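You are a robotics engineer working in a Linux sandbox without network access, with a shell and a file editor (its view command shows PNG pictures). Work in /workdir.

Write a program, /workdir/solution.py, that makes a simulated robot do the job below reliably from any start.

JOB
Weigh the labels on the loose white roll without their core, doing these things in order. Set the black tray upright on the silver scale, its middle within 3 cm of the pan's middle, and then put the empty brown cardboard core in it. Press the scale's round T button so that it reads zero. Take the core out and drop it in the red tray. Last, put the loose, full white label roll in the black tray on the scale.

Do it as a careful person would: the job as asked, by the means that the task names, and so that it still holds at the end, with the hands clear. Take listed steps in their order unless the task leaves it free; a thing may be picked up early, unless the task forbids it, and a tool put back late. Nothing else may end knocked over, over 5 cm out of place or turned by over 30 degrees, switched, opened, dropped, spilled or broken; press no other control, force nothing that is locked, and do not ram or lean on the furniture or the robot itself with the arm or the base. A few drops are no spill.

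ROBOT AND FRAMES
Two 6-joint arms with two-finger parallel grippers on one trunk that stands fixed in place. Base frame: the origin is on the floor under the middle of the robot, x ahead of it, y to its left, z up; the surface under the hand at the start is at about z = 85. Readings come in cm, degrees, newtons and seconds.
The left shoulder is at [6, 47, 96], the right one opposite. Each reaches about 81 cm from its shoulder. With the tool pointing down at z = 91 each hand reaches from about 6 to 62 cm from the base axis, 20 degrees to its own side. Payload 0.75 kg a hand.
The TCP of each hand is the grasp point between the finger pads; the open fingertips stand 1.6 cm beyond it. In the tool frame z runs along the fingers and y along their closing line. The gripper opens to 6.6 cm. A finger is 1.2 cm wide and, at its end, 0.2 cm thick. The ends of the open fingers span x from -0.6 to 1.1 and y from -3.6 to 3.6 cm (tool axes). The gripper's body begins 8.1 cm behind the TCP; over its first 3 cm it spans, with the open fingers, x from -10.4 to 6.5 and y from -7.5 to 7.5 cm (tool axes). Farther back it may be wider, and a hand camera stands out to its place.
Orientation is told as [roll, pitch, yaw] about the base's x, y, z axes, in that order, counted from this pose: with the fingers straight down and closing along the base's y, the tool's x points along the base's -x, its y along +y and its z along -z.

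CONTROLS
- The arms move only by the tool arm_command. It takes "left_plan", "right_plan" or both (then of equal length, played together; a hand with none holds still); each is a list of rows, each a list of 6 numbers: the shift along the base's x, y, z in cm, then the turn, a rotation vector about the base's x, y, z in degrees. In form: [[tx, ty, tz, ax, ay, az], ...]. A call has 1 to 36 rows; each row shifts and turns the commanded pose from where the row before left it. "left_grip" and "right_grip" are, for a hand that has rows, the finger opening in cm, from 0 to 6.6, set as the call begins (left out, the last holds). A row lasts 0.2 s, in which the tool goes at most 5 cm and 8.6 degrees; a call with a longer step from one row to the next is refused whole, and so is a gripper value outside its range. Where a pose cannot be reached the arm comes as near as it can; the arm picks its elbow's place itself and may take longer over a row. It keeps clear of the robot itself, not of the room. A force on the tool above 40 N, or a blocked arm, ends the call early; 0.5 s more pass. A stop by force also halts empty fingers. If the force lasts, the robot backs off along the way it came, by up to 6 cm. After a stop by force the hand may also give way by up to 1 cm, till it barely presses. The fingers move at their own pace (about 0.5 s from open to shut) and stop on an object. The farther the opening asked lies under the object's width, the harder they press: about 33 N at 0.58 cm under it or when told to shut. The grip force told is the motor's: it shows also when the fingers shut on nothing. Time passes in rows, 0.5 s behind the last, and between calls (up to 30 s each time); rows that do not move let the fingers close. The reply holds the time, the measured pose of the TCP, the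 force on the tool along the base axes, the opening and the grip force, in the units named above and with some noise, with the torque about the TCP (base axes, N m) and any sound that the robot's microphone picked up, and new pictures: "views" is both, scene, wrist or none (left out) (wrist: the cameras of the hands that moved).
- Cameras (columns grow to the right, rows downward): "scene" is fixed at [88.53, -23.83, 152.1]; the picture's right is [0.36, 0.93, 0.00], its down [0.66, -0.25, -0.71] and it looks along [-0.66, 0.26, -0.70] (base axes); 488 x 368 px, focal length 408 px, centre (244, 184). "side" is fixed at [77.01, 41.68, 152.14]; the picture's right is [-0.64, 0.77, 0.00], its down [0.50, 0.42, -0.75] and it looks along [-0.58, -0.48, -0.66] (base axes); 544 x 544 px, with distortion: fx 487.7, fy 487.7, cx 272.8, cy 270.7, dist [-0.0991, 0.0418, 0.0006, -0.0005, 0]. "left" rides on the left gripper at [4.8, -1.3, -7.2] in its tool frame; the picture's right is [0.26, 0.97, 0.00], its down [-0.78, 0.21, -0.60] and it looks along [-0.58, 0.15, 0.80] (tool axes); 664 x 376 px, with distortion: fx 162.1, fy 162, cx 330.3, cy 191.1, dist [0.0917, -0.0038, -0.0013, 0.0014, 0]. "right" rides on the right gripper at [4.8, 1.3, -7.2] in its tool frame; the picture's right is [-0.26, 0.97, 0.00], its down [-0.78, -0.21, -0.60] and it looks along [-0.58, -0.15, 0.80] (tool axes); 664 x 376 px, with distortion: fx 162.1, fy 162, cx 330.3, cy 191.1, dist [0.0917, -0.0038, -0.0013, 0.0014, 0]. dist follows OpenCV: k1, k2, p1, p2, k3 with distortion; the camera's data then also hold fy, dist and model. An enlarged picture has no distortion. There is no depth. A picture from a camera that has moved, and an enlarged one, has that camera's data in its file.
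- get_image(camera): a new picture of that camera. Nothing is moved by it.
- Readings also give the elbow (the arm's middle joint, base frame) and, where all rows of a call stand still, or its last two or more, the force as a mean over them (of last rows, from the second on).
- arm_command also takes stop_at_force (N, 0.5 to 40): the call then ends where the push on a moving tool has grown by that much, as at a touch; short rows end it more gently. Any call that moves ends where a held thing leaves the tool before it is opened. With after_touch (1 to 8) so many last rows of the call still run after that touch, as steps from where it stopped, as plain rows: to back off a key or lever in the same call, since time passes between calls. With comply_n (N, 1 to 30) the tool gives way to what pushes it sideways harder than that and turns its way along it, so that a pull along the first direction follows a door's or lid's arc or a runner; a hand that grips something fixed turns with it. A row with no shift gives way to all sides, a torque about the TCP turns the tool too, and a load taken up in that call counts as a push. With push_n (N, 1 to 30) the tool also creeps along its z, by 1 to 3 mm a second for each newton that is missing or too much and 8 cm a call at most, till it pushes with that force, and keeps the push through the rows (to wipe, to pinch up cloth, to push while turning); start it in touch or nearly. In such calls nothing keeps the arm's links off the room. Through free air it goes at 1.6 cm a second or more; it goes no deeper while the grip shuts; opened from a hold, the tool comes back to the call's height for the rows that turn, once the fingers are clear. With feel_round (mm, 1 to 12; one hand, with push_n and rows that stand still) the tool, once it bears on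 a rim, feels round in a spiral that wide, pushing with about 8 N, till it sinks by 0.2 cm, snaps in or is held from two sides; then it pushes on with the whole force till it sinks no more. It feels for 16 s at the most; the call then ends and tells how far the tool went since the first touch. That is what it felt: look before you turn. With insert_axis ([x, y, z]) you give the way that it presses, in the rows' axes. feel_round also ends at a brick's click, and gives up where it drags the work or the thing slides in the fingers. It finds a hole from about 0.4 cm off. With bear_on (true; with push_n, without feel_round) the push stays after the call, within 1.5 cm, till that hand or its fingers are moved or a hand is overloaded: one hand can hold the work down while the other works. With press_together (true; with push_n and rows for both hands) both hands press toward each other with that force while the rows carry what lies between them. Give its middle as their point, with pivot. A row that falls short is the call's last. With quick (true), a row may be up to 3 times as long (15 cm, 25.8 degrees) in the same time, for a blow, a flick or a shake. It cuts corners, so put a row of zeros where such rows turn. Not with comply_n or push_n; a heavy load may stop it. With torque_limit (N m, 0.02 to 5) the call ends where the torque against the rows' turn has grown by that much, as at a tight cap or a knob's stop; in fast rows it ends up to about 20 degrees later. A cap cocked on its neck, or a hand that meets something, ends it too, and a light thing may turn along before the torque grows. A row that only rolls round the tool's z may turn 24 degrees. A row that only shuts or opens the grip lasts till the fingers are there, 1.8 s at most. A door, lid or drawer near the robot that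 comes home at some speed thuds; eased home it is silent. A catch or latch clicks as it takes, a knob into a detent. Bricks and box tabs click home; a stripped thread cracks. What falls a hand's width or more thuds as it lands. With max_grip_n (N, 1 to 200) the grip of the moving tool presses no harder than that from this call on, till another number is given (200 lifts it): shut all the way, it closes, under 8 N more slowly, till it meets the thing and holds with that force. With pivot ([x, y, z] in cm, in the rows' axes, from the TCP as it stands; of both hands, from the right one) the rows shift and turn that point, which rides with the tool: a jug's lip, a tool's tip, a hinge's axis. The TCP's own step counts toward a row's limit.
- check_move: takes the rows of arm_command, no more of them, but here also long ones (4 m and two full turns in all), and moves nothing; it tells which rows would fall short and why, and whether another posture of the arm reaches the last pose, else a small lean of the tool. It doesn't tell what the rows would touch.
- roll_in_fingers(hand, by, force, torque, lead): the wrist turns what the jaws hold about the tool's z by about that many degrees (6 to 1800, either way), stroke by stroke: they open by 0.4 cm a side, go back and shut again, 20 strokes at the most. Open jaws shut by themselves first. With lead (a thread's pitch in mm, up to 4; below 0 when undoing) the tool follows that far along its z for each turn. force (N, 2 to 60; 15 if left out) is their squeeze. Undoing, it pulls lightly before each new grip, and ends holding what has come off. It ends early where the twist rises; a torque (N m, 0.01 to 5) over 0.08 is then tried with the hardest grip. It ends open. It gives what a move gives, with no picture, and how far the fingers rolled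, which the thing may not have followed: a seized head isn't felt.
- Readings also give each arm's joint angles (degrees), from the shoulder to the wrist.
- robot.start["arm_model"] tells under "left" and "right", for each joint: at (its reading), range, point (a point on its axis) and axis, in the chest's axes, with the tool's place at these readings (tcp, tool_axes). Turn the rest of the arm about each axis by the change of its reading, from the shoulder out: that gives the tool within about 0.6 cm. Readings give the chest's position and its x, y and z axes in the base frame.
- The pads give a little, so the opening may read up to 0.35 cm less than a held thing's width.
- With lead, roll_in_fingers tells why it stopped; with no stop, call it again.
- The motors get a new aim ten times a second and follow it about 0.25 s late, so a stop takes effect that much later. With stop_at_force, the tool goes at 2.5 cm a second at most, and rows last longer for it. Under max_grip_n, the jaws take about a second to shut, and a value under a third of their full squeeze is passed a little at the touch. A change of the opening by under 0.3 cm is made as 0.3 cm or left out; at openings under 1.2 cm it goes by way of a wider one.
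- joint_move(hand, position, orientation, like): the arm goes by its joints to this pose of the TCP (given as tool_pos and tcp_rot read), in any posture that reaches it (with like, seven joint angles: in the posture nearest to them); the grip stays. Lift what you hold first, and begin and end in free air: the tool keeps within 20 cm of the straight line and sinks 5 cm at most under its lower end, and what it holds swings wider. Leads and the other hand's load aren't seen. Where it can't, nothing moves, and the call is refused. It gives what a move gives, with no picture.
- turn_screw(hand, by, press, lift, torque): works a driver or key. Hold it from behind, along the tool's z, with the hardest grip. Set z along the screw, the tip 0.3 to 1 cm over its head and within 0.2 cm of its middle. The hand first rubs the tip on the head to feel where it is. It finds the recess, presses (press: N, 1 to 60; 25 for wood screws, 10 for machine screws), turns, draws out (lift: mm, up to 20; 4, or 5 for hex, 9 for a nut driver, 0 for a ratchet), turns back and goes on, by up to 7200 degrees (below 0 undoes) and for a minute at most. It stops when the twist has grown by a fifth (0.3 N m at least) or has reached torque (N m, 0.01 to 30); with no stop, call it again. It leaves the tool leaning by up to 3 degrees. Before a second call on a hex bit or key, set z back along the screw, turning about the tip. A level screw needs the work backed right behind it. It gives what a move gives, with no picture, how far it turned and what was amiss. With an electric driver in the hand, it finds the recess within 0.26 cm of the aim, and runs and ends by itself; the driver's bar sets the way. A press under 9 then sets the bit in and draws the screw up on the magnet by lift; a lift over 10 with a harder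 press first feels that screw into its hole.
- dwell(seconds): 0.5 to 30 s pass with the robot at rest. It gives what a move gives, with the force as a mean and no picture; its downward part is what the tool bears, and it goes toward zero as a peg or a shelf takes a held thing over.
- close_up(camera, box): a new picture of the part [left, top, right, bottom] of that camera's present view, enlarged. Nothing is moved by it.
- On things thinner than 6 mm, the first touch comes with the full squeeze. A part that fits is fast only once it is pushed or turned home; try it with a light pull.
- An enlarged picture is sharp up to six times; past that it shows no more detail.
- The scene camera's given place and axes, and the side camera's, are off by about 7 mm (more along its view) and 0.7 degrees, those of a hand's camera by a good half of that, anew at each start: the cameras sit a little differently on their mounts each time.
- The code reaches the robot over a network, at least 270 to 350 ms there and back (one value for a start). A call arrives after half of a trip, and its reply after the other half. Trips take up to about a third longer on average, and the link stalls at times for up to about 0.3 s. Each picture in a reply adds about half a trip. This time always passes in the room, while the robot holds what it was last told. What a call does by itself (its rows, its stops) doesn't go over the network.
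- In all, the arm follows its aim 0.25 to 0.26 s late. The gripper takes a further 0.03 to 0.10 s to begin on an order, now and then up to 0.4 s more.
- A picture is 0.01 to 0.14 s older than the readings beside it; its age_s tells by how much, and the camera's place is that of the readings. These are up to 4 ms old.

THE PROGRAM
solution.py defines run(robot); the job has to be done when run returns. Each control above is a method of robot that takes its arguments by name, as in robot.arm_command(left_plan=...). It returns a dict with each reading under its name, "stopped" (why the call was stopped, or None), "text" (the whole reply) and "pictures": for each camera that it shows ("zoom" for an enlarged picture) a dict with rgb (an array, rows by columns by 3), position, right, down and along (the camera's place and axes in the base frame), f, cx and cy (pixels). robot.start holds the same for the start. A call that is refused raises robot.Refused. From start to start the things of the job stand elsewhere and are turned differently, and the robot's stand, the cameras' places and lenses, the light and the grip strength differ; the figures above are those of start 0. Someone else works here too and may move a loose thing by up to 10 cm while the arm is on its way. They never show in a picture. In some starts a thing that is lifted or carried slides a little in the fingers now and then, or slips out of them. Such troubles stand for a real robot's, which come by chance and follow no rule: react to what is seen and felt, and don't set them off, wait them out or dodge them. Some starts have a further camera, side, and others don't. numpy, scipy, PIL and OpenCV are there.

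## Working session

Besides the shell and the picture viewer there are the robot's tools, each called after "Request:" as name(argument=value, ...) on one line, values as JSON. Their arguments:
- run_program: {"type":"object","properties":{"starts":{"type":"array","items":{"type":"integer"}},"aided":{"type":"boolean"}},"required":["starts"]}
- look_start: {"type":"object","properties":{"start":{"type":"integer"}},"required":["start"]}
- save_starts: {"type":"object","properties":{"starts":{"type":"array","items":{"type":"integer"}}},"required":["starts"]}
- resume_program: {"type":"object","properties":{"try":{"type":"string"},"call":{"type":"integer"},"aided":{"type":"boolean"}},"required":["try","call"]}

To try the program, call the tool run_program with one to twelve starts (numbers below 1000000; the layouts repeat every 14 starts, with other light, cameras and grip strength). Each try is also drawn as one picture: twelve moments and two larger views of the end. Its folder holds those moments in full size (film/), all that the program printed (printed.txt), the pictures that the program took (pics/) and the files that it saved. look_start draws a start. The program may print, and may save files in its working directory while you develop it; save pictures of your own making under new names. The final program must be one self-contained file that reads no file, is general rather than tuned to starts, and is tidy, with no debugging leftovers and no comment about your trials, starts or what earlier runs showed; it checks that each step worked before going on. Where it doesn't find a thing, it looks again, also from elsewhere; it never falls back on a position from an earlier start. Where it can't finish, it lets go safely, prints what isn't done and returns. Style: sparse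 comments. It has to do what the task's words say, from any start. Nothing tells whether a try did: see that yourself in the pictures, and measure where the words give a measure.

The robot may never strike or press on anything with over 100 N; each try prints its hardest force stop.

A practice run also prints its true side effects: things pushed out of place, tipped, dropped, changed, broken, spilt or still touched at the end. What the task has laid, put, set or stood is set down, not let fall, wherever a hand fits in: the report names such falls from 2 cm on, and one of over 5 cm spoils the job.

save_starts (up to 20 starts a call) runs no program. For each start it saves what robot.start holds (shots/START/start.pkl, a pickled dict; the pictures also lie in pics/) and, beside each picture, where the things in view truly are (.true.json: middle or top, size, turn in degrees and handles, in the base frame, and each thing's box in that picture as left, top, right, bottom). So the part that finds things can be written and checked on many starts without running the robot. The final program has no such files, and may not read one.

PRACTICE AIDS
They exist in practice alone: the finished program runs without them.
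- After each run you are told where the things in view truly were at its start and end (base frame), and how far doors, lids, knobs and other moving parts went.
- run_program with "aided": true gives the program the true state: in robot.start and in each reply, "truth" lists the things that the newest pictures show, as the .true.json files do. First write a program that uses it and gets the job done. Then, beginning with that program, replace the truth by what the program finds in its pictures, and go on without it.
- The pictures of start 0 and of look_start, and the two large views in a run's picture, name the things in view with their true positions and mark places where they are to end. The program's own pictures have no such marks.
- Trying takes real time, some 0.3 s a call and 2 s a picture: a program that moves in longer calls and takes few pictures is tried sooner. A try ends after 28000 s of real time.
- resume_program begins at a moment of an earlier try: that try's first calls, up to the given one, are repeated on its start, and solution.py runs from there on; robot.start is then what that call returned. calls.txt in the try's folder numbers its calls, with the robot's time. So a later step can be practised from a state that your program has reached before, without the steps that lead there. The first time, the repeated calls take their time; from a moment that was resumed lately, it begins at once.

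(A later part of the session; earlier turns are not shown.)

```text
red tray 3 scene [(0.92, 0.54, 1.8), (0.46, 0.21, 4.8), (0.43, 0.2, 3.1)]
red tray 3 side [(0.92, 0.44, 0.8), (0.44, 0.2, 4.5), (0.41, 0.2, 3.1)]
red tray 4 scene [(0.94, 0.6, 3.5), (0.45, 0.2, 3.6), (0.43, 0.23, 5.8)]
red tray 5 scene [(0.93, 0.54, 1.8), (0.48, 0.21, 3.6), (0.47, 0.21, 1.1)]
red tray 5 side [(0.94, 0.55, 0.9), (0.47, 0.23, 3.9), (0.45, 0.19, 3.8)]
red tray 6 scene [(0.83, 0.38, 0.6), (0.45, 0.2, 2.8), (0.44, 0.17, 2.7)]
red tray 6 side [(0.89, 0.48, 0.8), (0.49, 0.37, 3.1), (0.49, 0.21, 3.3)]
red tray 7 scene [(0.9, 0.49, 0.9), (0.44, 0.23, 4.6), (0.41, 0.2, 2.6)]
red tray 7 side [(0.83, 0.46, 0.7), (0.46, 0.24, 1.1), (0.45, 0.23, 3.1)]
red tray 8 scene [(0.88, 0.49, 0.5), (0.42, 0.2, 1.6), (0.4, 0.23, 4.0)]
red tray 9 scene [(0.91, 0.48, 1.0), (0.47, 0.2, 2.5), (0.47, 0.24, 4.7)]
red tray 10 side [(0.87, 0.58, 0.9), (0.48, 0.33, 2.1), (0.41, 0.37, 1.0)]
red tray 11 side [(0.9, 0.48, 1.0), (0.45, 0.21, 2.9), (0.43, 0.23, 0.8)]
red tray 12 scene [(0.91, 0.48, 1.3), (0.44, 0.21, 4.0), (0.43, 0.24, 3.9)]
red tray 12 side [(0.9, 0.43, 1.6), (0.44, 0.21, 3.3), (0.43, 0.18, 1.4)]
red tray 13 scene [(0.88, 0.52, 1.6), (0.47, 0.21, 2.1), (0.44, 0.15, 2.2)]
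red tray 13 side [(0.93, 0.52, 1.4), (0.45, 0.2, 3.8), (0.43, 0.36, 1.5)]
red tray 14 scene [(0.88, 0.46, 1.1), (0.45, 0.19, 4.1), (0.45, 0.37, 2.5)]
red tray 14 side [(0.86, 0.45, 0.5), (0.46, 0.26, 1.5), (0.46, 0.24, 1.0)]
red tray 15 scene [(0.87, 0.44, 1.3), (0.44, 0.2, 3.2), (0.41, 0.2, 2.1)]
red tray 15 side [(0.91, 0.51, 1.7), (0.45, 0.21, 0.4), (0.44, 0.21, 3.5)]
red tray 16 side [(0.78, 0.49, 0.3), (0.43, 0.57, 0.2), (0.42, 0.39, 3.6)]
red tray 17 scene [(0.85, 0.45, 0.9), (0.44, 0.17, 4.1), (0.43, 0.38, 2.1)]
red tray 17 side [(0.86, 0.48, 0.7), (0.45, 0.42, 0.6), (0.45, 0.23, 2.6)]
red tray 18 scene [(0.84, 0.45, 1.4), (0.44, 0.23, 3.7), (0.43, 0.38, 1.7)]
red tray 18 side [(0.93, 0.54, 0.5), (0.43, 0.2, 3.6), (0.42, 0.18, 3.6)]
red tray 19 scene [(0.94, 0.55, 1.6), (0.45, 0.2, 2.9), (0.43, 0.19, 4.7)]
red tray 19 side [(0.91, 0.43, 1.7), (0.48, 0.24, 2.6), (0.46, 0.19, 2.6)]
red tray 20 scene [(0.88, 0.48, 1.8), (0.45, 0.21, 2.1), (0.44, 0.23, 2.8)]
red tray 21 scene [(0.86, 0.46, 1.8), (0.46, 0.4, 1.5), (0.46, 0.38, 1.3)]
red tray 21 side [(0.86, 0.48, 1.2), (0.4, 0.21, 1.0), (0.39, 0.21, 2.2)]
red tray 22 scene [(0.8, 0.46, 0.9), (0.43, 0.32, 1.1), (0.41, 0.36, 2.8)]
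red tray 22 side [(0.93, 0.52, 0.8), (0.47, 0.2, 4.1), (0.46, 0.36, 2.4)]
red tray 23 scene [(0.93, 0.55, 1.3), (0.45, 0.2, 3.5), (0.43, 0.23, 0.5)]
red tray 23 side [(0.91, 0.49, 2.0), (0.42, 0.23, 4.9), (0.42, 0.19, 2.4)]
red tray 24 scene [(0.72, 0.45, 1.4), (0.42, 0.15, 3.9), (0.41, 0.35, 4.0)]
red tray 24 side [(0.89, 0.48, 0.7), (0.42, 0.19, 2.7), (0.41, 0.12, 3.7)]
red tray 25 scene [(0.93, 0.58, 2.3), (0.46, 0.23, 0.7), (0.44, 0.21, 4.0)]
red tray 25 side [(0.94, 0.54, 0.2), (0.49, 0.2, 3.1), (0.46, 0.38, 2.5)]
red tray 26 side [(0.87, 0.48, 0.7), (0.46, 0.2, 2.2), (0.45, 0.23, 2.4)]
red tray 27 scene [(0.93, 0.54, 1.8), (0.43, 0.2, 3.7), (0.42, 0.19, 3.6)]
red tray 27 side [(0.84, 0.57, 0.7), (0.46, 0.36, 1.5), (0.44, 0.3, 1.7)]
red tray 28 scene [(0.89, 0.48, 0.8), (0.45, 0.23, 2.7), (0.42, 0.21, 4.6)]
red tray 28 side [(0.89, 0.42, 0.4), (0.47, 0.25, 1.3), (0.43, 0.21, 1.9)]
red tray 29 scene [(0.87, 0.4, 2.1), (0.41, 0.21, 2.1), (0.4, 0.19, 5.5)]
red tray 29 side [(0.93, 0.54, 0.8), (0.45, 0.19, 4.0), (0.44, 0.19, 3.3)]
red tray 30 scene [(0.84, 0.51, 1.5), (0.43, 0.21, 2.1), (0.42, 0.2, 3.0)]
red tray 30 side [(0.93, 0.48, 0.1), (0.47, 0.21, 3.5), (0.46, 0.23, 3.6)]
red tray 31 side [(0.79, 0.46, 1.2), (0.44, 0.21, 1.2), (0.42, 0.23, 2.8)]
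red tray 32 side [(0.92, 0.51, 0.2), (0.45, 0.21, 2.1), (0.44, 0.23, 1.6)]
red tray 33 side [(0.67, 0.51, 1.8), (0.4, 0.25, 3.8), (0.32, 0.36, 0.4)]
red tray 34 scene [(0.83, 0.48, 0.4), (0.45, 0.2, 2.6), (0.42, 0.19, 2.4)]
red tray 34 side [(0.93, 0.55, 1.2), (0.45, 0.19, 4.2), (0.42, 0.2, 2.1)]
red tray 35 scene [(0.93, 0.55, 0.9), (0.43, 0.23, 4.4), (0.42, 0.18, 2.8)]
red tray 35 side [(0.88, 0.4, 0.5), (0.47, 0.25, 2.0), (0.44, 0.19, 2.1)]
red tray 36 scene [(0.81, 0.46, 0.4), (0.39, 0.21, 3.1), (0.39, 0.21, 4.1)]
red tray 36 side [(0.82, 0.4, 0.5), (0.45, 0.21, 2.9), (0.4, 0.36, 2.7)]
red tray 37 scene [(0.83, 0.48, 0.7), (0.4, 0.19, 2.9), (0.39, 0.35, 2.6)]
red tray 37 side [(0.84, 0.43, 2.1), (0.41, 0.23, 1.6), (0.41, 0.2, 3.9)]
red tray 38 scene [(0.91, 0.46, 1.6), (0.47, 0.19, 4.1), (0.45, 0.4, 1.8)]
red tray 38 side [(0.9, 0.4, 1.1), (0.43, 0.23, 1.7), (0.4, 0.23, 2.2)]
red tray 39 scene [(0.8, 0.48, 1.2), (0.4, 0.21, 1.2), (0.39, 0.37, 3.3)]
red tray 39 side [(0.86, 0.4, 1.5), (0.41, 0.18, 3.7), (0.4, 0.2, 1.3)]
red tray 40 scene [(0.81, 0.45, 2.5), (0.4, 0.2, 3.6), (0.38, 0.38, 5.3)]
red tray 40 side [(0.92, 0.5, 0.3), (0.48, 0.26, 1.6), (0.45, 0.24, 1.4)]
red tray 41 scene [(0.89, 0.4, 0.0), (0.45, 0.23, 3.7), (0.42, 0.17, 3.6)]
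red tray 41 side [(0.87, 0.43, 1.4), (0.44, 0.17, 2.2), (0.43, 0.21, 2.7)]
red tray 42 scene [(0.93, 0.54, 3.0), (0.46, 0.2, 4.3), (0.42, 0.21, 4.9)]
red tray 42 side [(0.86, 0.51, 0.8), (0.46, 0.19, 3.0), (0.45, 0.18, 1.2)]
red tray 43 scene [(0.94, 0.54, 0.5), (0.45, 0.23, 4.2), (0.42, 0.17, 3.1)]
red tray 43 side [(0.74, 0.5, 0.5), (0.42, 0.42, 2.6), (0.4, 0.2, 2.1)]
red tray 44 scene [(0.91, 0.56, 0.7), (0.48, 0.23, 3.0), (0.48, 0.2, 3.9)]
red tray 44 side [(0.85, 0.43, 1.7), (0.45, 0.18, 0.7), (0.43, 0.19, 4.4)]
red tray 45 scene [(0.94, 0.56, 2.4), (0.44, 0.23, 5.1), (0.43, 0.19, 3.1)]
red tray 45 side [(0.89, 0.39, 0.2), (0.42, 0.19, 3.0), (0.4, 0.18, 3.4)]
red tray 46 scene [(0.86, 0.4, 0.7), (0.44, 0.21, 2.4), (0.44, 0.18, 2.5)]
red tray 46 side [(0.92, 0.5, 0.1), (0.46, 0.2, 1.8), (0.43, 0.2, 2.2)]
red tray 47 scene [(0.89, 0.44, 0.9), (0.44, 0.23, 4.5), (0.41, 0.15, 3.0)]
red tray 47 side [(0.92, 0.52, 0.9), (0.43, 0.23, 4.0), (0.42, 0.19, 3.8)]
red tray 48 scene [(0.91, 0.54, 0.2), (0.48, 0.25, 3.5), (0.48, 0.4, 2.7)]
red tray 48 side [(0.89, 0.49, 0.8), (0.46, 0.23, 2.9), (0.46, 0.18, 2.6)]
red tray 49 scene [(0.84, 0.45, 1.6), (0.46, 0.39, 3.8), (0.46, 0.37, 2.3)]
red tray 49 side [(0.86, 0.42, 0.3), (0.46, 0.2, 2.2), (0.44, 0.17, 3.1)]
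red tray 50 scene [(0.92, 0.54, 1.4), (0.45, 0.2, 1.8), (0.45, 0.19, 3.6)]
red tray 50 side [(0.93, 0.46, 0.3), (0.46, 0.19, 3.5), (0.44, 0.2, 3.8)]
red tray 51 scene [(0.76, 0.39, 0.4), (0.43, 0.19, 1.9), (0.43, 0.25, 1.4)]
red tray 52 side [(0.91, 0.51, 0.6), (0.45, 0.2, 1.9), (0.45, 0.18, 3.5)]
red tray 53 scene [(0.9, 0.56, 1.6), (0.47, 0.42, 2.6), (0.47, 0.2, 2.4)]
red tray 53 side [(0.91, 0.48, 0.4), (0.46, 0.18, 2.9), (0.45, 0.2, 2.0)]
red tray 54 scene [(0.84, 0.39, 0.6), (0.4, 0.2, 1.9), (0.39, 0.37, 2.4)]
red tray 54 side [(0.84, 0.43, 1.5), (0.45, 0.21, 3.1), (0.45, 0.23, 0.5)]
red tray 55 side [(0.91, 0.54, 0.2), (0.43, 0.21, 2.3), (0.42, 0.2, 3.5)]
red tray 56 scene [(0.93, 0.55, 1.0), (0.45, 0.21, 1.1), (0.45, 0.21, 2.8)]
red tray 56 side [(0.94, 0.51, 0.7), (0.47, 0.2, 3.1), (0.45, 0.23, 4.4)]
red tray 57 scene [(0.86, 0.46, 0.7), (0.46, 0.36, 2.0), (0.46, 0.39, 2.5)]
red tray 57 side [(0.87, 0.42, 0.3), (0.46, 0.21, 3.1), (0.45, 0.2, 1.9)]
red tray 58 side [(0.92, 0.55, 1.8), (0.48, 0.21, 3.5), (0.44, 0.19, 1.9)]
red tray 59 scene [(0.84, 0.46, 0.6), (0.43, 0.2, 2.8), (0.4, 0.21, 1.8)]
== red tray 119 good pct 0,5,50,100 [[0.67, 0.79, 0.9, 0.95], [0.35, 0.4, 0.49, 0.81], [0.02, 0.2, 0.89, 3.02], [0.0, 0.02, 0.28, 7.03]] bad [[0.44, 0.49, 0.94], [0.21, 0.39, 0.6]] t 0.46
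core 0 scene [(0.88, 0.46, 2.4), (0.41, 0.11, 19.2), (0.37, 0.15, 16.5)]
core 0 side [(0.93, 0.52, 1.0), (0.26, 0.32, 9.0), (0.24, 0.0, 13.9)]
core 2 side [(0.92, 0.49, 0.8), (0.33, 0.41, 5.9), (0.28, 0.0, 8.3)]
core 3 side [(0.76, 0.47, 0.8)]
core 5 scene [(0.9, 0.44, 1.9), (0.55, 0.23, 18.9), (0.41, 0.4, 14.9)]
core 6 scene [(0.92, 0.51, 0.5), (0.45, 0.2, 15.5), (0.24, 0.29, 8.5)]
core 7 scene [(0.94, 0.55, 1.2), (0.46, 0.17, 13.1), (0.34, 0.26, 7.9)]
core 7 side [(0.93, 0.59, 1.3)]
core 8 scene [(0.94, 0.51, 0.8), (0.46, 0.14, 14.2), (0.33, 0.29, 9.8)]
core 9 scene [(0.82, 0.54, 1.0), (0.28, 0.08, 16.6), (0.22, 0.0, 19.1)]
core 9 side [(0.9, 0.67, 16.3), (0.6, 0.52, 0.8)]
core 10 scene [(0.85, 0.6, 0.6), (0.51, 0.37, 12.1), (0.43, 0.2, 12.1)]
core 10 side [(0.93, 0.52, 1.0), (0.22, 0.43, 15.7)]
core 11 side [(0.89, 0.6, 1.0), (0.35, 0.14, 20.6), (0.26, 0.24, 15.6)]
core 12 scene [(0.48, 0.59, 1.5)]
core 14 scene [(0.93, 0.52, 0.7), (0.23, 0.0, 15.0), (0.22, 0.0, 17.8)]
core 14 side [(0.92, 0.46, 0.1), (0.37, 0.36, 11.1), (0.26, 0.0, 15.0)]
core 15 scene [(0.73, 0.49, 1.4), (0.51, 0.09, 10.0), (0.32, 0.1, 7.1)]
core 15 side [(0.92, 0.53, 1.3), (0.24, 0.37, 27.9), (0.24, 0.14, 7.1)]
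core 16 side [(0.88, 0.43, 1.2), (0.2, 0.38, 10.2)]
core 17 side [(0.91, 0.47, 0.5), (0.26, 0.4, 6.7)]
core 18 scene [(0.93, 0.56, 1.3), (0.3, 0.26, 22.1), (0.27, 0.09, 24.5)]
core 21 scene [(0.68, 0.49, 1.8), (0.64, 0.31, 17.1), (0.41, 0.26, 13.2)]
core 21 side [(0.94, 0.47, 1.3), (0.37, 0.29, 7.7)]
core 22 scene [(0.84, 0.41, 1.0), (0.39, 0.24, 3.1), (0.34, 0.16, 13.0)]
core 24 scene [(0.93, 0.49, 1.7), (0.27, 0.2, 16.8), (0.24, 0.31, 11.5)]
core 26 side [(0.93, 0.48, 0.2), (0.33, 0.4, 7.7), (0.25, 0.33, 52.5)]
core 27 scene [(0.7, 0.51, 1.7)]
core 27 side [(0.91, 0.46, 0.5)]
core 28 scene [(0.93, 0.53, 1.0), (0.37, 0.29, 9.5)]
core 28 side [(0.93, 0.46, 0.4), (0.33, 0.39, 16.3)]
core 29 scene [(0.54, 0.55, 2.1), (0.4, 0.0, 10.3), (0.27, 0.0, 9.0)]
core 29 side [(0.37, 0.34, 5.8), (0.33, 0.54, 0.6), (0.27, 0.36, 29.2)]
core 30 scene [(0.83, 0.48, 1.1)]
core 31 side [(0.9, 0.44, 2.1), (0.29, 0.38, 5.0)]
core 33 scene [(0.85, 0.49, 0.3), (0.49, 0.18, 19.5), (0.38, 0.25, 19.7)]
core 33 side [(0.92, 0.49, 2.0), (0.5, 0.55, 17.4), (0.29, 0.34, 26.1)]
core 34 scene [(0.91, 0.46, 0.4)]
core 35 side [(0.92, 0.52, 0.7), (0.36, 0.34, 43.7), (0.32, 0.21, 9.7)]
core 36 scene [(0.93, 0.49, 0.8)]
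core 36 side [(0.88, 0.45, 0.7)]
core 37 side [(0.92, 0.46, 2.3), (0.3, 0.0, 16.7)]
core 38 side [(0.88, 0.51, 1.7), (0.26, 0.39, 10.0), (0.21, 0.15, 14.1)]
core 39 scene [(0.91, 0.39, 1.0), (0.23, 0.29, 13.6), (0.22, 0.15, 22.0)]
core 39 side [(0.94, 0.51, 1.3), (0.3, 0.28, 17.2)]
core 40 scene [(0.87, 0.51, 2.9), (0.34, 0.23, 16.3), (0.29, 0.0, 15.7)]
core 41 scene [(0.9, 0.48, 0.1), (0.37, 0.31, 8.1)]
core 41 side [(0.92, 0.47, 1.0), (0.4, 0.44, 8.5)]
core 42 side [(0.92, 0.52, 0.7), (0.21, 0.33, 7.6)]
core 44 scene [(0.43, 0.36, 0.7), (0.4, 0.08, 6.7), (0.3, 0.0, 8.5)]
core 44 side [(0.93, 0.47, 1.1), (0.3, 0.2, 9.7), (0.27, 0.33, 5.9)]
core 46 scene [(0.93, 0.52, 0.5), (0.31, 0.36, 25.4), (0.27, 0.1, 26.7)]
core 46 side [(0.94, 0.45, 0.8)]
core 47 scene [(0.92, 0.46, 1.5), (0.34, 0.1, 20.9), (0.32, 0.17, 21.0)]
core 48 scene [(0.94, 0.49, 0.3), (0.28, 0.26, 8.0)]
core 48 side [(0.92, 0.52, 0.7), (0.35, 0.43, 10.3)]
core 49 side [(0.92, 0.51, 0.1), (0.3, 0.34, 3.1)]
core 51 scene [(0.89, 0.43, 0.5), (0.37, 0.0, 16.8), (0.36, 0.39, 12.1)]
core 52 side [(0.95, 0.49, 0.9), (0.23, 0.3, 10.9)]
core 53 scene [(0.89, 0.56, 1.8), (0.65, 0.33, 23.4), (0.48, 0.31, 24.1)]
core 53 side [(0.9, 0.43, 0.4), (0.27, 0.4, 16.4), (0.26, 0.3, 31.9)]
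core 54 scene [(0.94, 0.48, 0.3), (0.58, 0.18, 12.6), (0.38, 0.21, 12.2)]
core 54 side [(0.95, 0.51, 0.9), (0.51, 0.18, 16.4), (0.26, 0.11, 18.6)]
core 57 scene [(0.62, 0.6, 0.6), (0.4, 0.21, 7.4), (0.21, 0.23, 3.5)]
core 57 side [(0.93, 0.52, 0.6), (0.24, 0.0, 8.0), (0.2, 0.36, 5.6)]
core 58 scene [(0.41, 0.44, 0.4), (0.25, 0.38, 23.9), (0.23, 0.0, 7.0)]
core 58 side [(0.94, 0.51, 1.4)]
core 59 scene [(0.85, 0.48, 0.8), (0.54, 0.41, 3.2), (0.41, 0.29, 11.1)]
== core 120 good pct 0,5,50,100 [[0.33, 0.48, 0.91, 0.96], [0.36, 0.44, 0.55, 1.0], [0.07, 0.22, 0.92, 3.45], [0.0, 0.0, 0.0, 0.0]] bad [[0.31, 0.54, 0.9], [0.28, 0.43, 0.67]] t 0.14
label roll 4 scene [(0.93, 0.56, 3.7), (0.56, 0.25, 14.6), (0.42, 0.15, 16.2)]
label roll 5 scene [(0.96, 0.53, 1.8), (0.6, 0.23, 30.3), (0.52, 0.34, 28.3)]
label roll 6 scene [(0.92, 0.57, 0.5), (0.59, 0.28, 36.8), (0.57, 0.41, 34.1)]
label roll 6 side [(0.64, 0.21, 36.8), (0.6, 0.35, 37.5), (0.56, 0.23, 0.9)]
label roll 7 scene [(0.95, 0.52, 0.4), (0.55, 0.22, 45.8), (0.5, 0.33, 45.3)]
label roll 8 scene [(0.96, 0.57, 0.4), (0.62, 0.21, 41.8), (0.45, 0.32, 40.6)]
label roll 12 scene [(0.93, 0.55, 1.8), (0.55, 0.38, 52.8), (0.4, 0.21, 36.9)]
label roll 13 side [(0.95, 0.59, 1.0), (0.54, 0.37, 41.4), (0.46, 0.32, 13.2)]
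label roll 16 side [(0.95, 0.54, 1.1), (0.54, 0.2, 23.3), (0.52, 0.33, 19.9)]
label roll 18 side [(0.94, 0.58, 0.7), (0.58, 0.26, 14.9), (0.45, 0.33, 16.3)]
label roll 19 side [(0.95, 0.59, 1.1), (0.57, 0.22, 29.2), (0.55, 0.38, 26.6)]
label roll 20 side [(0.96, 0.57, 1.3), (0.61, 0.25, 36.1), (0.43, 0.13, 42.0)]
label roll 22 scene [(0.95, 0.59, 0.4), (0.6, 0.23, 41.9), (0.5, 0.4, 40.1)]
label roll 24 side [(0.96, 0.59, 1.6), (0.59, 0.2, 19.7), (0.48, 0.07, 22.4)]
label roll 27 side [(0.96, 0.53, 0.4), (0.56, 0.26, 41.1), (0.56, 0.27, 50.3)]
label roll 28 scene [(0.96, 0.56, 1.3), (0.59, 0.26, 29.9), (0.44, 0.15, 35.0)]
label roll 33 scene [(0.94, 0.56, 0.5), (0.54, 0.18, 29.2), (0.45, 0.25, 44.9)]
label roll 34 side [(0.94, 0.57, 1.2), (0.6, 0.2, 36.4), (0.42, 0.13, 41.3)]
label roll 35 side [(0.96, 0.53, 0.2), (0.58, 0.23, 45.4), (0.56, 0.41, 54.6)]
label roll 36 scene [(0.94, 0.5, 1.0), (0.58, 0.22, 41.0), (0.53, 0.32, 35.6)]
label roll 36 side [(0.95, 0.57, 0.7), (0.59, 0.24, 42.1), (0.49, 0.32, 39.4)]
label roll 37 scene [(0.93, 0.59, 1.8), (0.6, 0.24, 46.3), (0.49, 0.33, 47.2)]
label roll 41 scene [(0.95, 0.57, 0.3), (0.57, 0.23, 41.4), (0.47, 0.14, 39.9)]
label roll 46 side [(0.97, 0.58, 0.8), (0.58, 0.21, 15.0), (0.43, 0.21, 17.9)]
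label roll 59 scene [(0.93, 0.59, 0.4), (0.56, 0.25, 31.8), (0.51, 0.38, 30.8)]
== label roll 119 good pct 0,5,50,100 [[0.56, 0.93, 0.96, 0.97], [0.23, 0.54, 0.66, 0.97], [0.03, 0.21, 0.92, 3.41], [0.0, 0.0, 0.0, 0.0]] bad [[0.55, 0.62, 0.93], [0.23, 0.38, 0.56]] t 0.17
scale 2 side [(0.7, 0.33, 28.4), (0.66, 0.47, 14.3), (0.65, 0.51, 1.7)]
scale 6 side [(0.71, 0.37, 20.2), (0.62, 0.32, 12.3), (0.61, 0.24, 31.6)]
scale 10 side [(0.72, 0.33, 23.8), (0.67, 0.35, 21.4), (0.67, 0.41, 31.1)]
scale 11 side [(0.77, 0.32, 0.6), (0.65, 0.41, 17.8), (0.62, 0.29, 23.0)]
scale 16 side [(0.74, 0.29, 24.0), (0.67, 0.42, 43.2), (0.65, 0.39, 31.2)]
scale 17 scene [(0.9, 0.59, 0.7), (0.7, 0.3, 27.4), (0.69, 0.32, 31.2)]
scale 17 side [(0.71, 0.31, 22.3), (0.66, 0.44, 19.2), (0.65, 0.28, 1.9)]
scale 21 side [(0.9, 0.51, 1.0), (0.67, 0.43, 36.0), (0.64, 0.41, 34.7)]
scale 22 scene [(0.79, 0.43, 0.6), (0.72, 0.53, 23.6), (0.71, 0.49, 29.7)]
scale 24 scene [(0.92, 0.5, 1.6), (0.57, 0.39, 21.2), (0.56, 0.37, 24.6)]
scale 24 side [(0.82, 0.57, 1.6), (0.73, 0.52, 15.3), (0.66, 0.36, 28.5)]
scale 28 side [(0.68, 0.3, 29.0), (0.68, 0.48, 27.7), (0.66, 0.42, 41.3)]
scale 29 side [(0.93, 0.58, 0.5), (0.62, 0.35, 27.7), (0.61, 0.3, 20.9)]
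scale 30 side [(0.94, 0.49, 0.4), (0.64, 0.41, 21.5), (0.6, 0.12, 21.7)]
scale 32 side [(0.92, 0.59, 0.1), (0.65, 0.25, 6.8), (0.65, 0.33, 16.5)]
scale 36 side [(0.72, 0.45, 26.5), (0.71, 0.34, 20.6), (0.67, 0.46, 32.7)]
scale 37 scene [(0.69, 0.31, 27.7), (0.66, 0.54, 1.0), (0.63, 0.27, 13.9)]
scale 39 scene [(0.74, 0.3, 1.1), (0.64, 0.31, 7.1), (0.6, 0.36, 26.8)]
scale 40 side [(0.72, 0.56, 31.5), (0.64, 0.42, 43.2), (0.64, 0.34, 22.7)]
scale 41 side [(0.91, 0.59, 1.0), (0.67, 0.33, 10.6), (0.64, 0.36, 19.7)]
scale 46 scene [(0.92, 0.59, 0.5), (0.62, 0.35, 10.2), (0.6, 0.37, 31.8)]
scale 46 side [(0.7, 0.42, 29.7), (0.67, 0.62, 0.5), (0.62, 0.25, 11.7)]
scale 50 side [(0.93, 0.57, 0.6), (0.64, 0.43, 35.3), (0.62, 0.35, 20.2)]
scale 52 side [(0.93, 0.56, 0.5), (0.62, 0.32, 32.7), (0.6, 0.22, 10.6)]
scale 54 scene [(0.91, 0.58, 0.6), (0.63, 0.31, 11.0), (0.63, 0.2, 14.3)]
scale 54 side [(0.66, 0.44, 29.0), (0.63, 0.34, 53.6), (0.62, 0.27, 31.0)]
scale 58 side [(0.74, 0.37, 33.1), (0.69, 0.32, 21.4), (0.65, 0.36, 27.0)]
== scale 112 good pct 0,5,50,100 [[0.65, 0.71, 0.9, 0.94], [0.28, 0.5, 0.69, 0.93], [0.03, 0.16, 0.93, 2.87], [0.0, 0.1, 0.93, 9.24]] bad [[0.65, 0.72, 0.75], [0.35, 0.51, 0.59]] t 2.27
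```

```bash
cd /workdir && ls -la . src runs && cat src/a_vision.py
```

```text
.:
total 68
drwxr-xr-x  8 agent agent 4096 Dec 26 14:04 .
drwxr-xr-x 22 root  root  4096 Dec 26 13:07 ..
-rw-r--r--  1 agent agent 4578 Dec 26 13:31 aided1.py
-rw-r--r--  1 agent agent 3467 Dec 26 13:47 fing.py
-rw-r--r--  1 agent agent 2691 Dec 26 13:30 lg.py
-rw-r--r--  1 agent agent  852 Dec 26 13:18 mont.py
drwxr-xr-x  2 agent agent 4096 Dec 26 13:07 pics
-rw-r--r--  1 agent agent  863 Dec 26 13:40 plot.py
drwxr-xr-x  8 agent agent 4096 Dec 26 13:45 runs
drwxr-xr-x 62 agent agent 4096 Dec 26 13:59 shots
-rw-r--r--  1 agent agent 4082 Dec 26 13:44 solution.py
drwxr-xr-x  2 agent agent 4096 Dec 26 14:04 src
drwxr-xr-x  3 agent agent 4096 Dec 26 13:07 start0
-rw-r--r--  1 agent agent  284 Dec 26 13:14 truth.py
-rw-r--r--  1 agent agent 1250 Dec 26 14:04 tv.py
drwxr-xr-x  2 agent agent 4096 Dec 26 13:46 v

runs:
total 32
drwxr-xr-x 8 agent agent 4096 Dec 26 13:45 .
drwxr-xr-x 8 agent agent 4096 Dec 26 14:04 ..
drwxr-xr-x 4 agent agent 4096 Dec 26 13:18 002_start0
drwxr-xr-x 4 agent agent 4096 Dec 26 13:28 003_start0
drwxr-xr-x 4 agent agent 4096 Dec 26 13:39 004_start1
drwxr-xr-x 4 agent agent 4096 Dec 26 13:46 005_start15
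drwxr-xr-x 4 agent agent 4096 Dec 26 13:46 005_start4
drwxr-xr-x 4 agent agent 4096 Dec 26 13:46 005_start9

src:
total 24
drwxr-xr-x 2 agent agent  4096 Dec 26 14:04 .
drwxr-xr-x 8 agent agent  4096 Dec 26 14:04 ..
-rw-r--r-- 1 agent agent 12613 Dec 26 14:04 a_vision.py
"""Tare a scale with a tray and an empty core, then weigh the full label roll in that tray.

Lengths are in cm and angles in degrees.
"""
from dataclasses import dataclass, field

import cv2
import numpy as np
from scipy.spatial.transform import Rotation

TABLE = 85.0
TRAY_FLOOR = 0.35
UP = np.array([0.0, 0.0, 1.0])
BENCH = (np.array([14.0, -46.0]), np.array([70.0, 46.0]))


# Geometry

def turn(axes, angles):
    return Rotation.from_euler(axes, angles, degrees=True).as_matrix()


def heading(angle):
    return np.array([np.cos(np.radians(angle)), np.sin(np.radians(angle)), 0.0])


def bearing(vector):
    return np.degrees(np.arctan2(vector[1], vector[0]))


def wrap(angle, period=360.0):
    return (angle + period / 2) % period - period / 2


def apart(a, b):
    return float(np.linalg.norm((a - b)[:2]))


def ramp(value, low, high):
    return np.clip((value - low) / (high - low), 0, 1)


@dataclass
class Pose:
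    p: np.ndarray
    R: np.ndarray = field(default_factory=lambda: np.eye(3))

    def __matmul__(self, other):
        return Pose(self.apply(other.p), self.R @ other.R)

    def apply(self, points):
        return points @ self.R.T + self.p

    def inverse(self):
        return Pose(-self.p @ self.R, self.R.T)

    def shifted(self, shift):
        return Pose(self.p + shift, self.R)

    def stepped(self, step):
        return Pose(self.p + step[:3], Rotation.from_rotvec(step[3:], degrees=True).as_matrix() @ self.R)

    def step_to(self, other):
        return np.r_[other.p - self.p, Rotation.from_matrix(other.R @ self.R.T).as_rotvec(degrees=True)]

    @property
    def yaw(self):
        return bearing(self.R[:, 0])

    @property
    def tilt(self):
        return np.degrees(np.arccos(min(1.0, abs(self.R[2, 2]))))


def loop(half_x, half_y, radius, z=0.0, centre=(0.0, 0.0)):
    """A rounded rectangle; a circle where the radius equals both half sizes."""
    angles = np.radians(np.arange(5, 360, 10))
    rays = np.c_[np.cos(angles), np.sin(angles)]
    points = rays * radius + np.sign(rays) * [half_x - radius, half_y - radius] + centre
    return np.c_[points, np.full(len(points), z)]


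def prism(half_x, half_y, radius, height):
    return np.vstack([loop(half_x, half_y, radius, z) for z in (-height / 2, height / 2)])


@dataclass(eq=False)
class Shape:
    """A thing's half sizes and its convex contours, each with the colour that is stronger inside it."""
    name: str
    half: tuple
    contours: list
    yaws: range = range(1)

    def covers(self, pose, points, margin=0.0):
        local = (points - pose.p) @ turn('z', pose.yaw)
        return np.all(np.abs(local[..., :2]) <= np.array(self.half[:2]) + margin, axis=-1)


BUTTON = np.array([-8.6, -5.5, 1.2])
DISPLAY = np.array([-8.6, 0.0, 0.9])
DISPLAY_HALF = np.array([1.3, 3.0])
PAN = np.array([1.8, 0.0, 0.9])

TRAY = Shape('black tray', (5.5, 4.0, 1.1), [(prism(5.5, 4.0, 0.8, 2.2), 'dark')], range(0, 180, 10))
BIN = Shape('red tray', (5.5, 4.0, 1.1), [(prism(5.5, 4.0, 0.8, 2.2), 'red')], range(0, 180, 10))
CORE = Shape('core', (1.37, 1.37, 1.3), [(prism(1.37, 1.37, 1.37, 2.6), 'brown')])
ROLL = Shape('label roll', (2.35, 2.35, 1.3),
             [(loop(2.35, 2.35, 2.35, 1.3), 'cream'), (loop(1.33, 1.33, 1.33, 1.3), 'dark')])
SCALE = Shape('scale', (11.0, 8.5, 0.9),
              [(loop(1.0, 1.0, 1.0, 1.1, BUTTON[:2]), 'dark'),
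               (loop(*DISPLAY_HALF, 0.05, DISPLAY[2], DISPLAY[:2]), 'green')], range(0, 360, 6))


# Pictures

class View:
    """A picture with its camera, as colour maps relative to the white of the bench."""

    def __init__(self, picture, white=None, shift=0.0):
        self.eye = picture['position'] + shift
        self.axes = np.array([picture['right'], picture['down'], picture['along']])
        self.focal = np.array([picture['f'], picture.get('fy', picture['f'])])
        self.centre = np.array([picture['cx'], picture['cy']])
        self.dist = picture.get('dist', np.zeros(5))
        rgb = cv2.GaussianBlur(picture['rgb'].astype(np.float32), (0, 0), 0.7)
        self.size = np.array(rgb.shape[1::-1])
        if white is None:
            grey = rgb.mean(axis=2)
            white = np.median(rgb[grey > 0.6 * np.percentile(grey, 97)], axis=0)
        self.white = white
        r, g, b = cv2.split(rgb / white + 0.02)
        light, warm, yellow = (r + g + b) / 3, np.log(r / g), np.log(g / b)
        chroma, hue = np.hypot(warm, yellow), np.degrees(np.arctan2(yellow, warm))
        self.maps = {
            'light': light,
            'chroma': chroma,
            'dark': -2 * np.log(light),
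            'brown': ramp(chroma, 0.1, 0.3) * ramp(np.abs(hue - 52), 20, 10),
            'red': ramp(warm - yellow, 0.15, 0.6),
            'cream': np.clip((g - b) / 0.13, -0.3, 1.3) * ramp(light, 0.35, 0.6),
            'green': np.clip(6 * (yellow - warm), -0.5, 1.5),
            'open': np.ones_like(light),
        }

    def flat(self, points):
        local = (points - self.eye) @ self.axes.T
        return local[..., :2] / np.maximum(local[..., 2:], 0.3 * np.linalg.norm(local, axis=-1, keepdims=True))

    def project(self, points):
        x, y = np.moveaxis(self.flat(points), -1, 0)
        k1, k2, p1, p2, k3 = self.dist
        rr = x * x + y * y
        gain = 1 + rr * (k1 + rr * (k2 + rr * k3))
        bent = [x * gain + 2 * p1 * x * y + p2 * (rr + 2 * x * x), y * gain + p1 * (rr + 2 * y * y) + 2 * p2 * x * y]
        return np.stack(bent, axis=-1) * self.focal + self.centre

    def sample(self, colour, pixels):
        return cv2.remap(self.maps[colour], pixels.astype(np.float32), None, cv2.INTER_LINEAR)

    def grain(self, points):
        """Pixels to the centimetre at these points."""
        return self.focal[0] / np.maximum((points - self.eye) @ self.axes[2], 2.0)

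    def at_height(self, point, z):
        return self.eye + (point - self.eye) * (z - self.eye[2]) / (point[2] - self.eye[2])

    def outline(self, points, spacing):
        """Evenly spaced points on the silhouette of a convex body, and their outward normals in the picture."""
        ring = points[cv2.convexHull(self.flat(points).astype(np.float32), returnPoints=False)[:, 0]]
        ring = np.vstack([ring, ring[:1]])
        arc = np.r_[0, np.cumsum(np.linalg.norm(np.diff(ring, axis=0), axis=1))]
        stops = np.arange(spacing / 2, arc[-1], spacing)
        before, rim, after = (np.stack([np.interp((stops + d) % arc[-1], arc, c) for c in ring.T], axis=1)
                              for d in (-0.05, 0, 0.05))
        along = self.project(after) - self.project(before)
        along /= np.linalg.norm(along, axis=1, keepdims=True) + 1e-9
        return rim, along[:, ::-1] * [1, -1]

    def silhouette(self, points, grow=0):
        mask = np.zeros(self.size[::-1], np.uint8)
        corners = np.clip(self.project(self.outline(points, 0.3)[0]), -5000, 5000).round().astype(np.int32)
        cv2.fillPoly(mask, [corners], 1)
        return cv2.dilate(mask, np.ones((2 * grow + 1,) * 2, np.uint8)) > 0

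    def hide(self, points, grow=2):
        self.maps['open'][self.silhouette(points, grow)] = 0


def grid(area, cell):
    low, high = area
    return np.stack(np.meshgrid(*(np.arange(a, b, cell) for a, b in zip(low, high)), indexing='ij'), axis=-1)


def raised(ground, z):
    return np.dstack([ground, np.full(ground.shape[:2], z)])


def search(view, shape, z, area, count=3, cell=0.25):
    """The likeliest level poses of a shape with its middle at height z, by matching outlines from above."""
    ground = grid(area, cell)
    layers = []
    for points, colour in shape.contours:
        pixels = [view.project(raised(ground, z + level)) for level in {points[:, 2].min(), points[:, 2].max()}]
        seen = np.min([view.sample('open', p) for p in pixels], axis=0) > 0.99
        footprint = cv2.GaussianBlur(np.min([view.sample(colour, p) for p in pixels], axis=0), (0, 0), 1.0)
        slope = np.array(np.gradient(footprint, cell)) * cv2.erode(seen.astype(np.uint8), np.ones((5, 5), np.uint8))
        layers.append((points[:36], (slope / np.hypot(np.hypot(*slope), 0.35)).astype(np.float32)))
    best, best_yaw = np.zeros(ground.shape[:2]), np.zeros(ground.shape[:2])
    for yaw in shape.yaws:
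        score = 0
        for points, slope in layers:
            ring = (points @ turn('z', yaw).T)[:, :2] / cell
            sides = np.roll(ring, -1, axis=0) - ring
            half = int(np.abs(ring).max()) + 2
            cells = (ring[:, None] + np.linspace(0, 1, 60)[:, None] * sides[:, None]).round().astype(int) + half
            inward = sides[:, ::-1] * [-1, 1] / np.linalg.norm(sides, axis=1).sum() / 60
            kernel = np.zeros((2 * half + 1, 2 * half + 1, 2), np.float32)
            np.add.at(kernel, (cells[..., 0], cells[..., 1]), inward[:, None])
            score = score + sum(cv2.filter2D(slope[k], -1, kernel[..., k], borderType=cv2.BORDER_CONSTANT)
                                for k in (0, 1)) / len(layers)
        best_yaw[score > best] = yaw
        best = np.maximum(best, score)
    found = []
    while len(found) < count and best.max() > 0.2:
        peak = np.unravel_index(best.argmax(), best.shape)
        found.append((best[peak], Pose(np.r_[ground[peak], z], turn('z', best_yaw[peak]))))
        best[np.linalg.norm(ground - ground[peak], axis=2) < 2.5] = 0
    return found


def edges(view, rim, normals, colour, reach):
    """For each rim point the offset, in pixels, of the strongest edge along its normal, and its contrast."""
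    grain = view.grain(rim)[:, None]
    pitch = np.maximum(reach * grain, 2.5) / 20
    steps = np.arange(-30, 31)
    pixels = view.project(rim)[:, None] + (steps * pitch)[..., None] * normals[:, None]
    profile = view.sample(colour, pixels)
    width = int(np.clip(np.median(np.maximum(0.1 * grain, 1.5) / pitch), 1, 10))
    kernel = np.float32([[1] * width + [0] + [-1] * width]) / width
    contrast = cv2.filter2D(profile, -1, kernel)[:, 10:-10]
    usable = cv2.erode(view.sample('open', pixels), np.ones((1, 2 * width + 1), np.uint8))[:, 10:-10] > 0.99
    pick = np.argmax(contrast * usable * (1 - 0.5 * (steps[10:-10] / 20) ** 2), axis=1)
    rows = np.arange(len(rim))
    near = np.clip(pick[:, None] + np.arange(-width, width + 1), 0, 40)
    peak = contrast[rows, pick]
    weight = np.maximum(contrast[rows[:, None], near] - 0.7 * peak[:, None], 1e-6)
    offset = ((near * weight).sum(axis=1) / weight.sum(axis=1) - 20) * pitch[:, 0]
    return offset, peak, usable[:, 20] & usable[rows, pick]


def fit(view, shape, guess, spread, reach=0.8):
    """Fit a shape's contours to the picture. Spread is the doubt in (place, height, tilt, yaw).

    Returns the pose and the share of the contours that the picture confirms.
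    """
    place, height, tilt, yaw = spread
    prior = 1 / np.array([place, place, height, tilt, tilt, yaw])
    pose, share = guess, 0.0
    for span in reach * np.array([1, 0.7, 0.5, 0.35, 0.25, 0.25]):
        rims, normals, offsets, good, shown = [], [], [], [], []
        for points, colour in shape.contours:
            rim, normal = view.outline(pose.apply(points), np.ptp(points[:, 0]) / 25 + 0.05)
            offset, contrast, usable = edges(view, rim, normal, colour, span)
            for store, value in zip((rims, normals, offsets, good, shown),
                                    (rim, normal, offset, usable & (contrast > 0.22), usable)):
                store.append(value)
        rim, normal, offset, ok = (np.concatenate(v) for v in (rims, normals, offsets, good))
        if ok.sum() < 10:
            return guess, 0.0
        grain = view.grain(rim)
        local, pixels = pose.inverse().apply(rim), view.project(rim)
        jacobian = np.stack([((view.project(pose.stepped(0.01 * axis).apply(local)) - pixels) * normal).sum(axis=1)
                             for axis in np.eye(6)], axis=1) / 0.01 / grain[:, None]
        miss, step = offset / grain, np.zeros(6)
        for _ in range(5):
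            weight = ok / (1 + ((miss - jacobian @ step) / (0.25 * span)) ** 2) ** 2 * 8 / len(rim) / 0.025 ** 2
            normal_matrix = jacobian.T @ (weight[:, None] * jacobian) + np.diag(prior ** 2)
            step = np.linalg.solve(normal_matrix, jacobian.T @ (weight * miss) - prior ** 2 * guess.step_to(pose))
        pose = pose.stepped(step)
        agrees = ok & (np.abs(miss - jacobian @ step) < np.maximum(0.1, 0.8 / grain))
        parts = np.split(agrees, np.cumsum([len(r) for r in rims])[:-1])
        share = np.mean([part.sum() / max(seen.sum(), 0.7 * len(part)) for part, seen in zip(parts, shown)])
    return pose, float(share)
```

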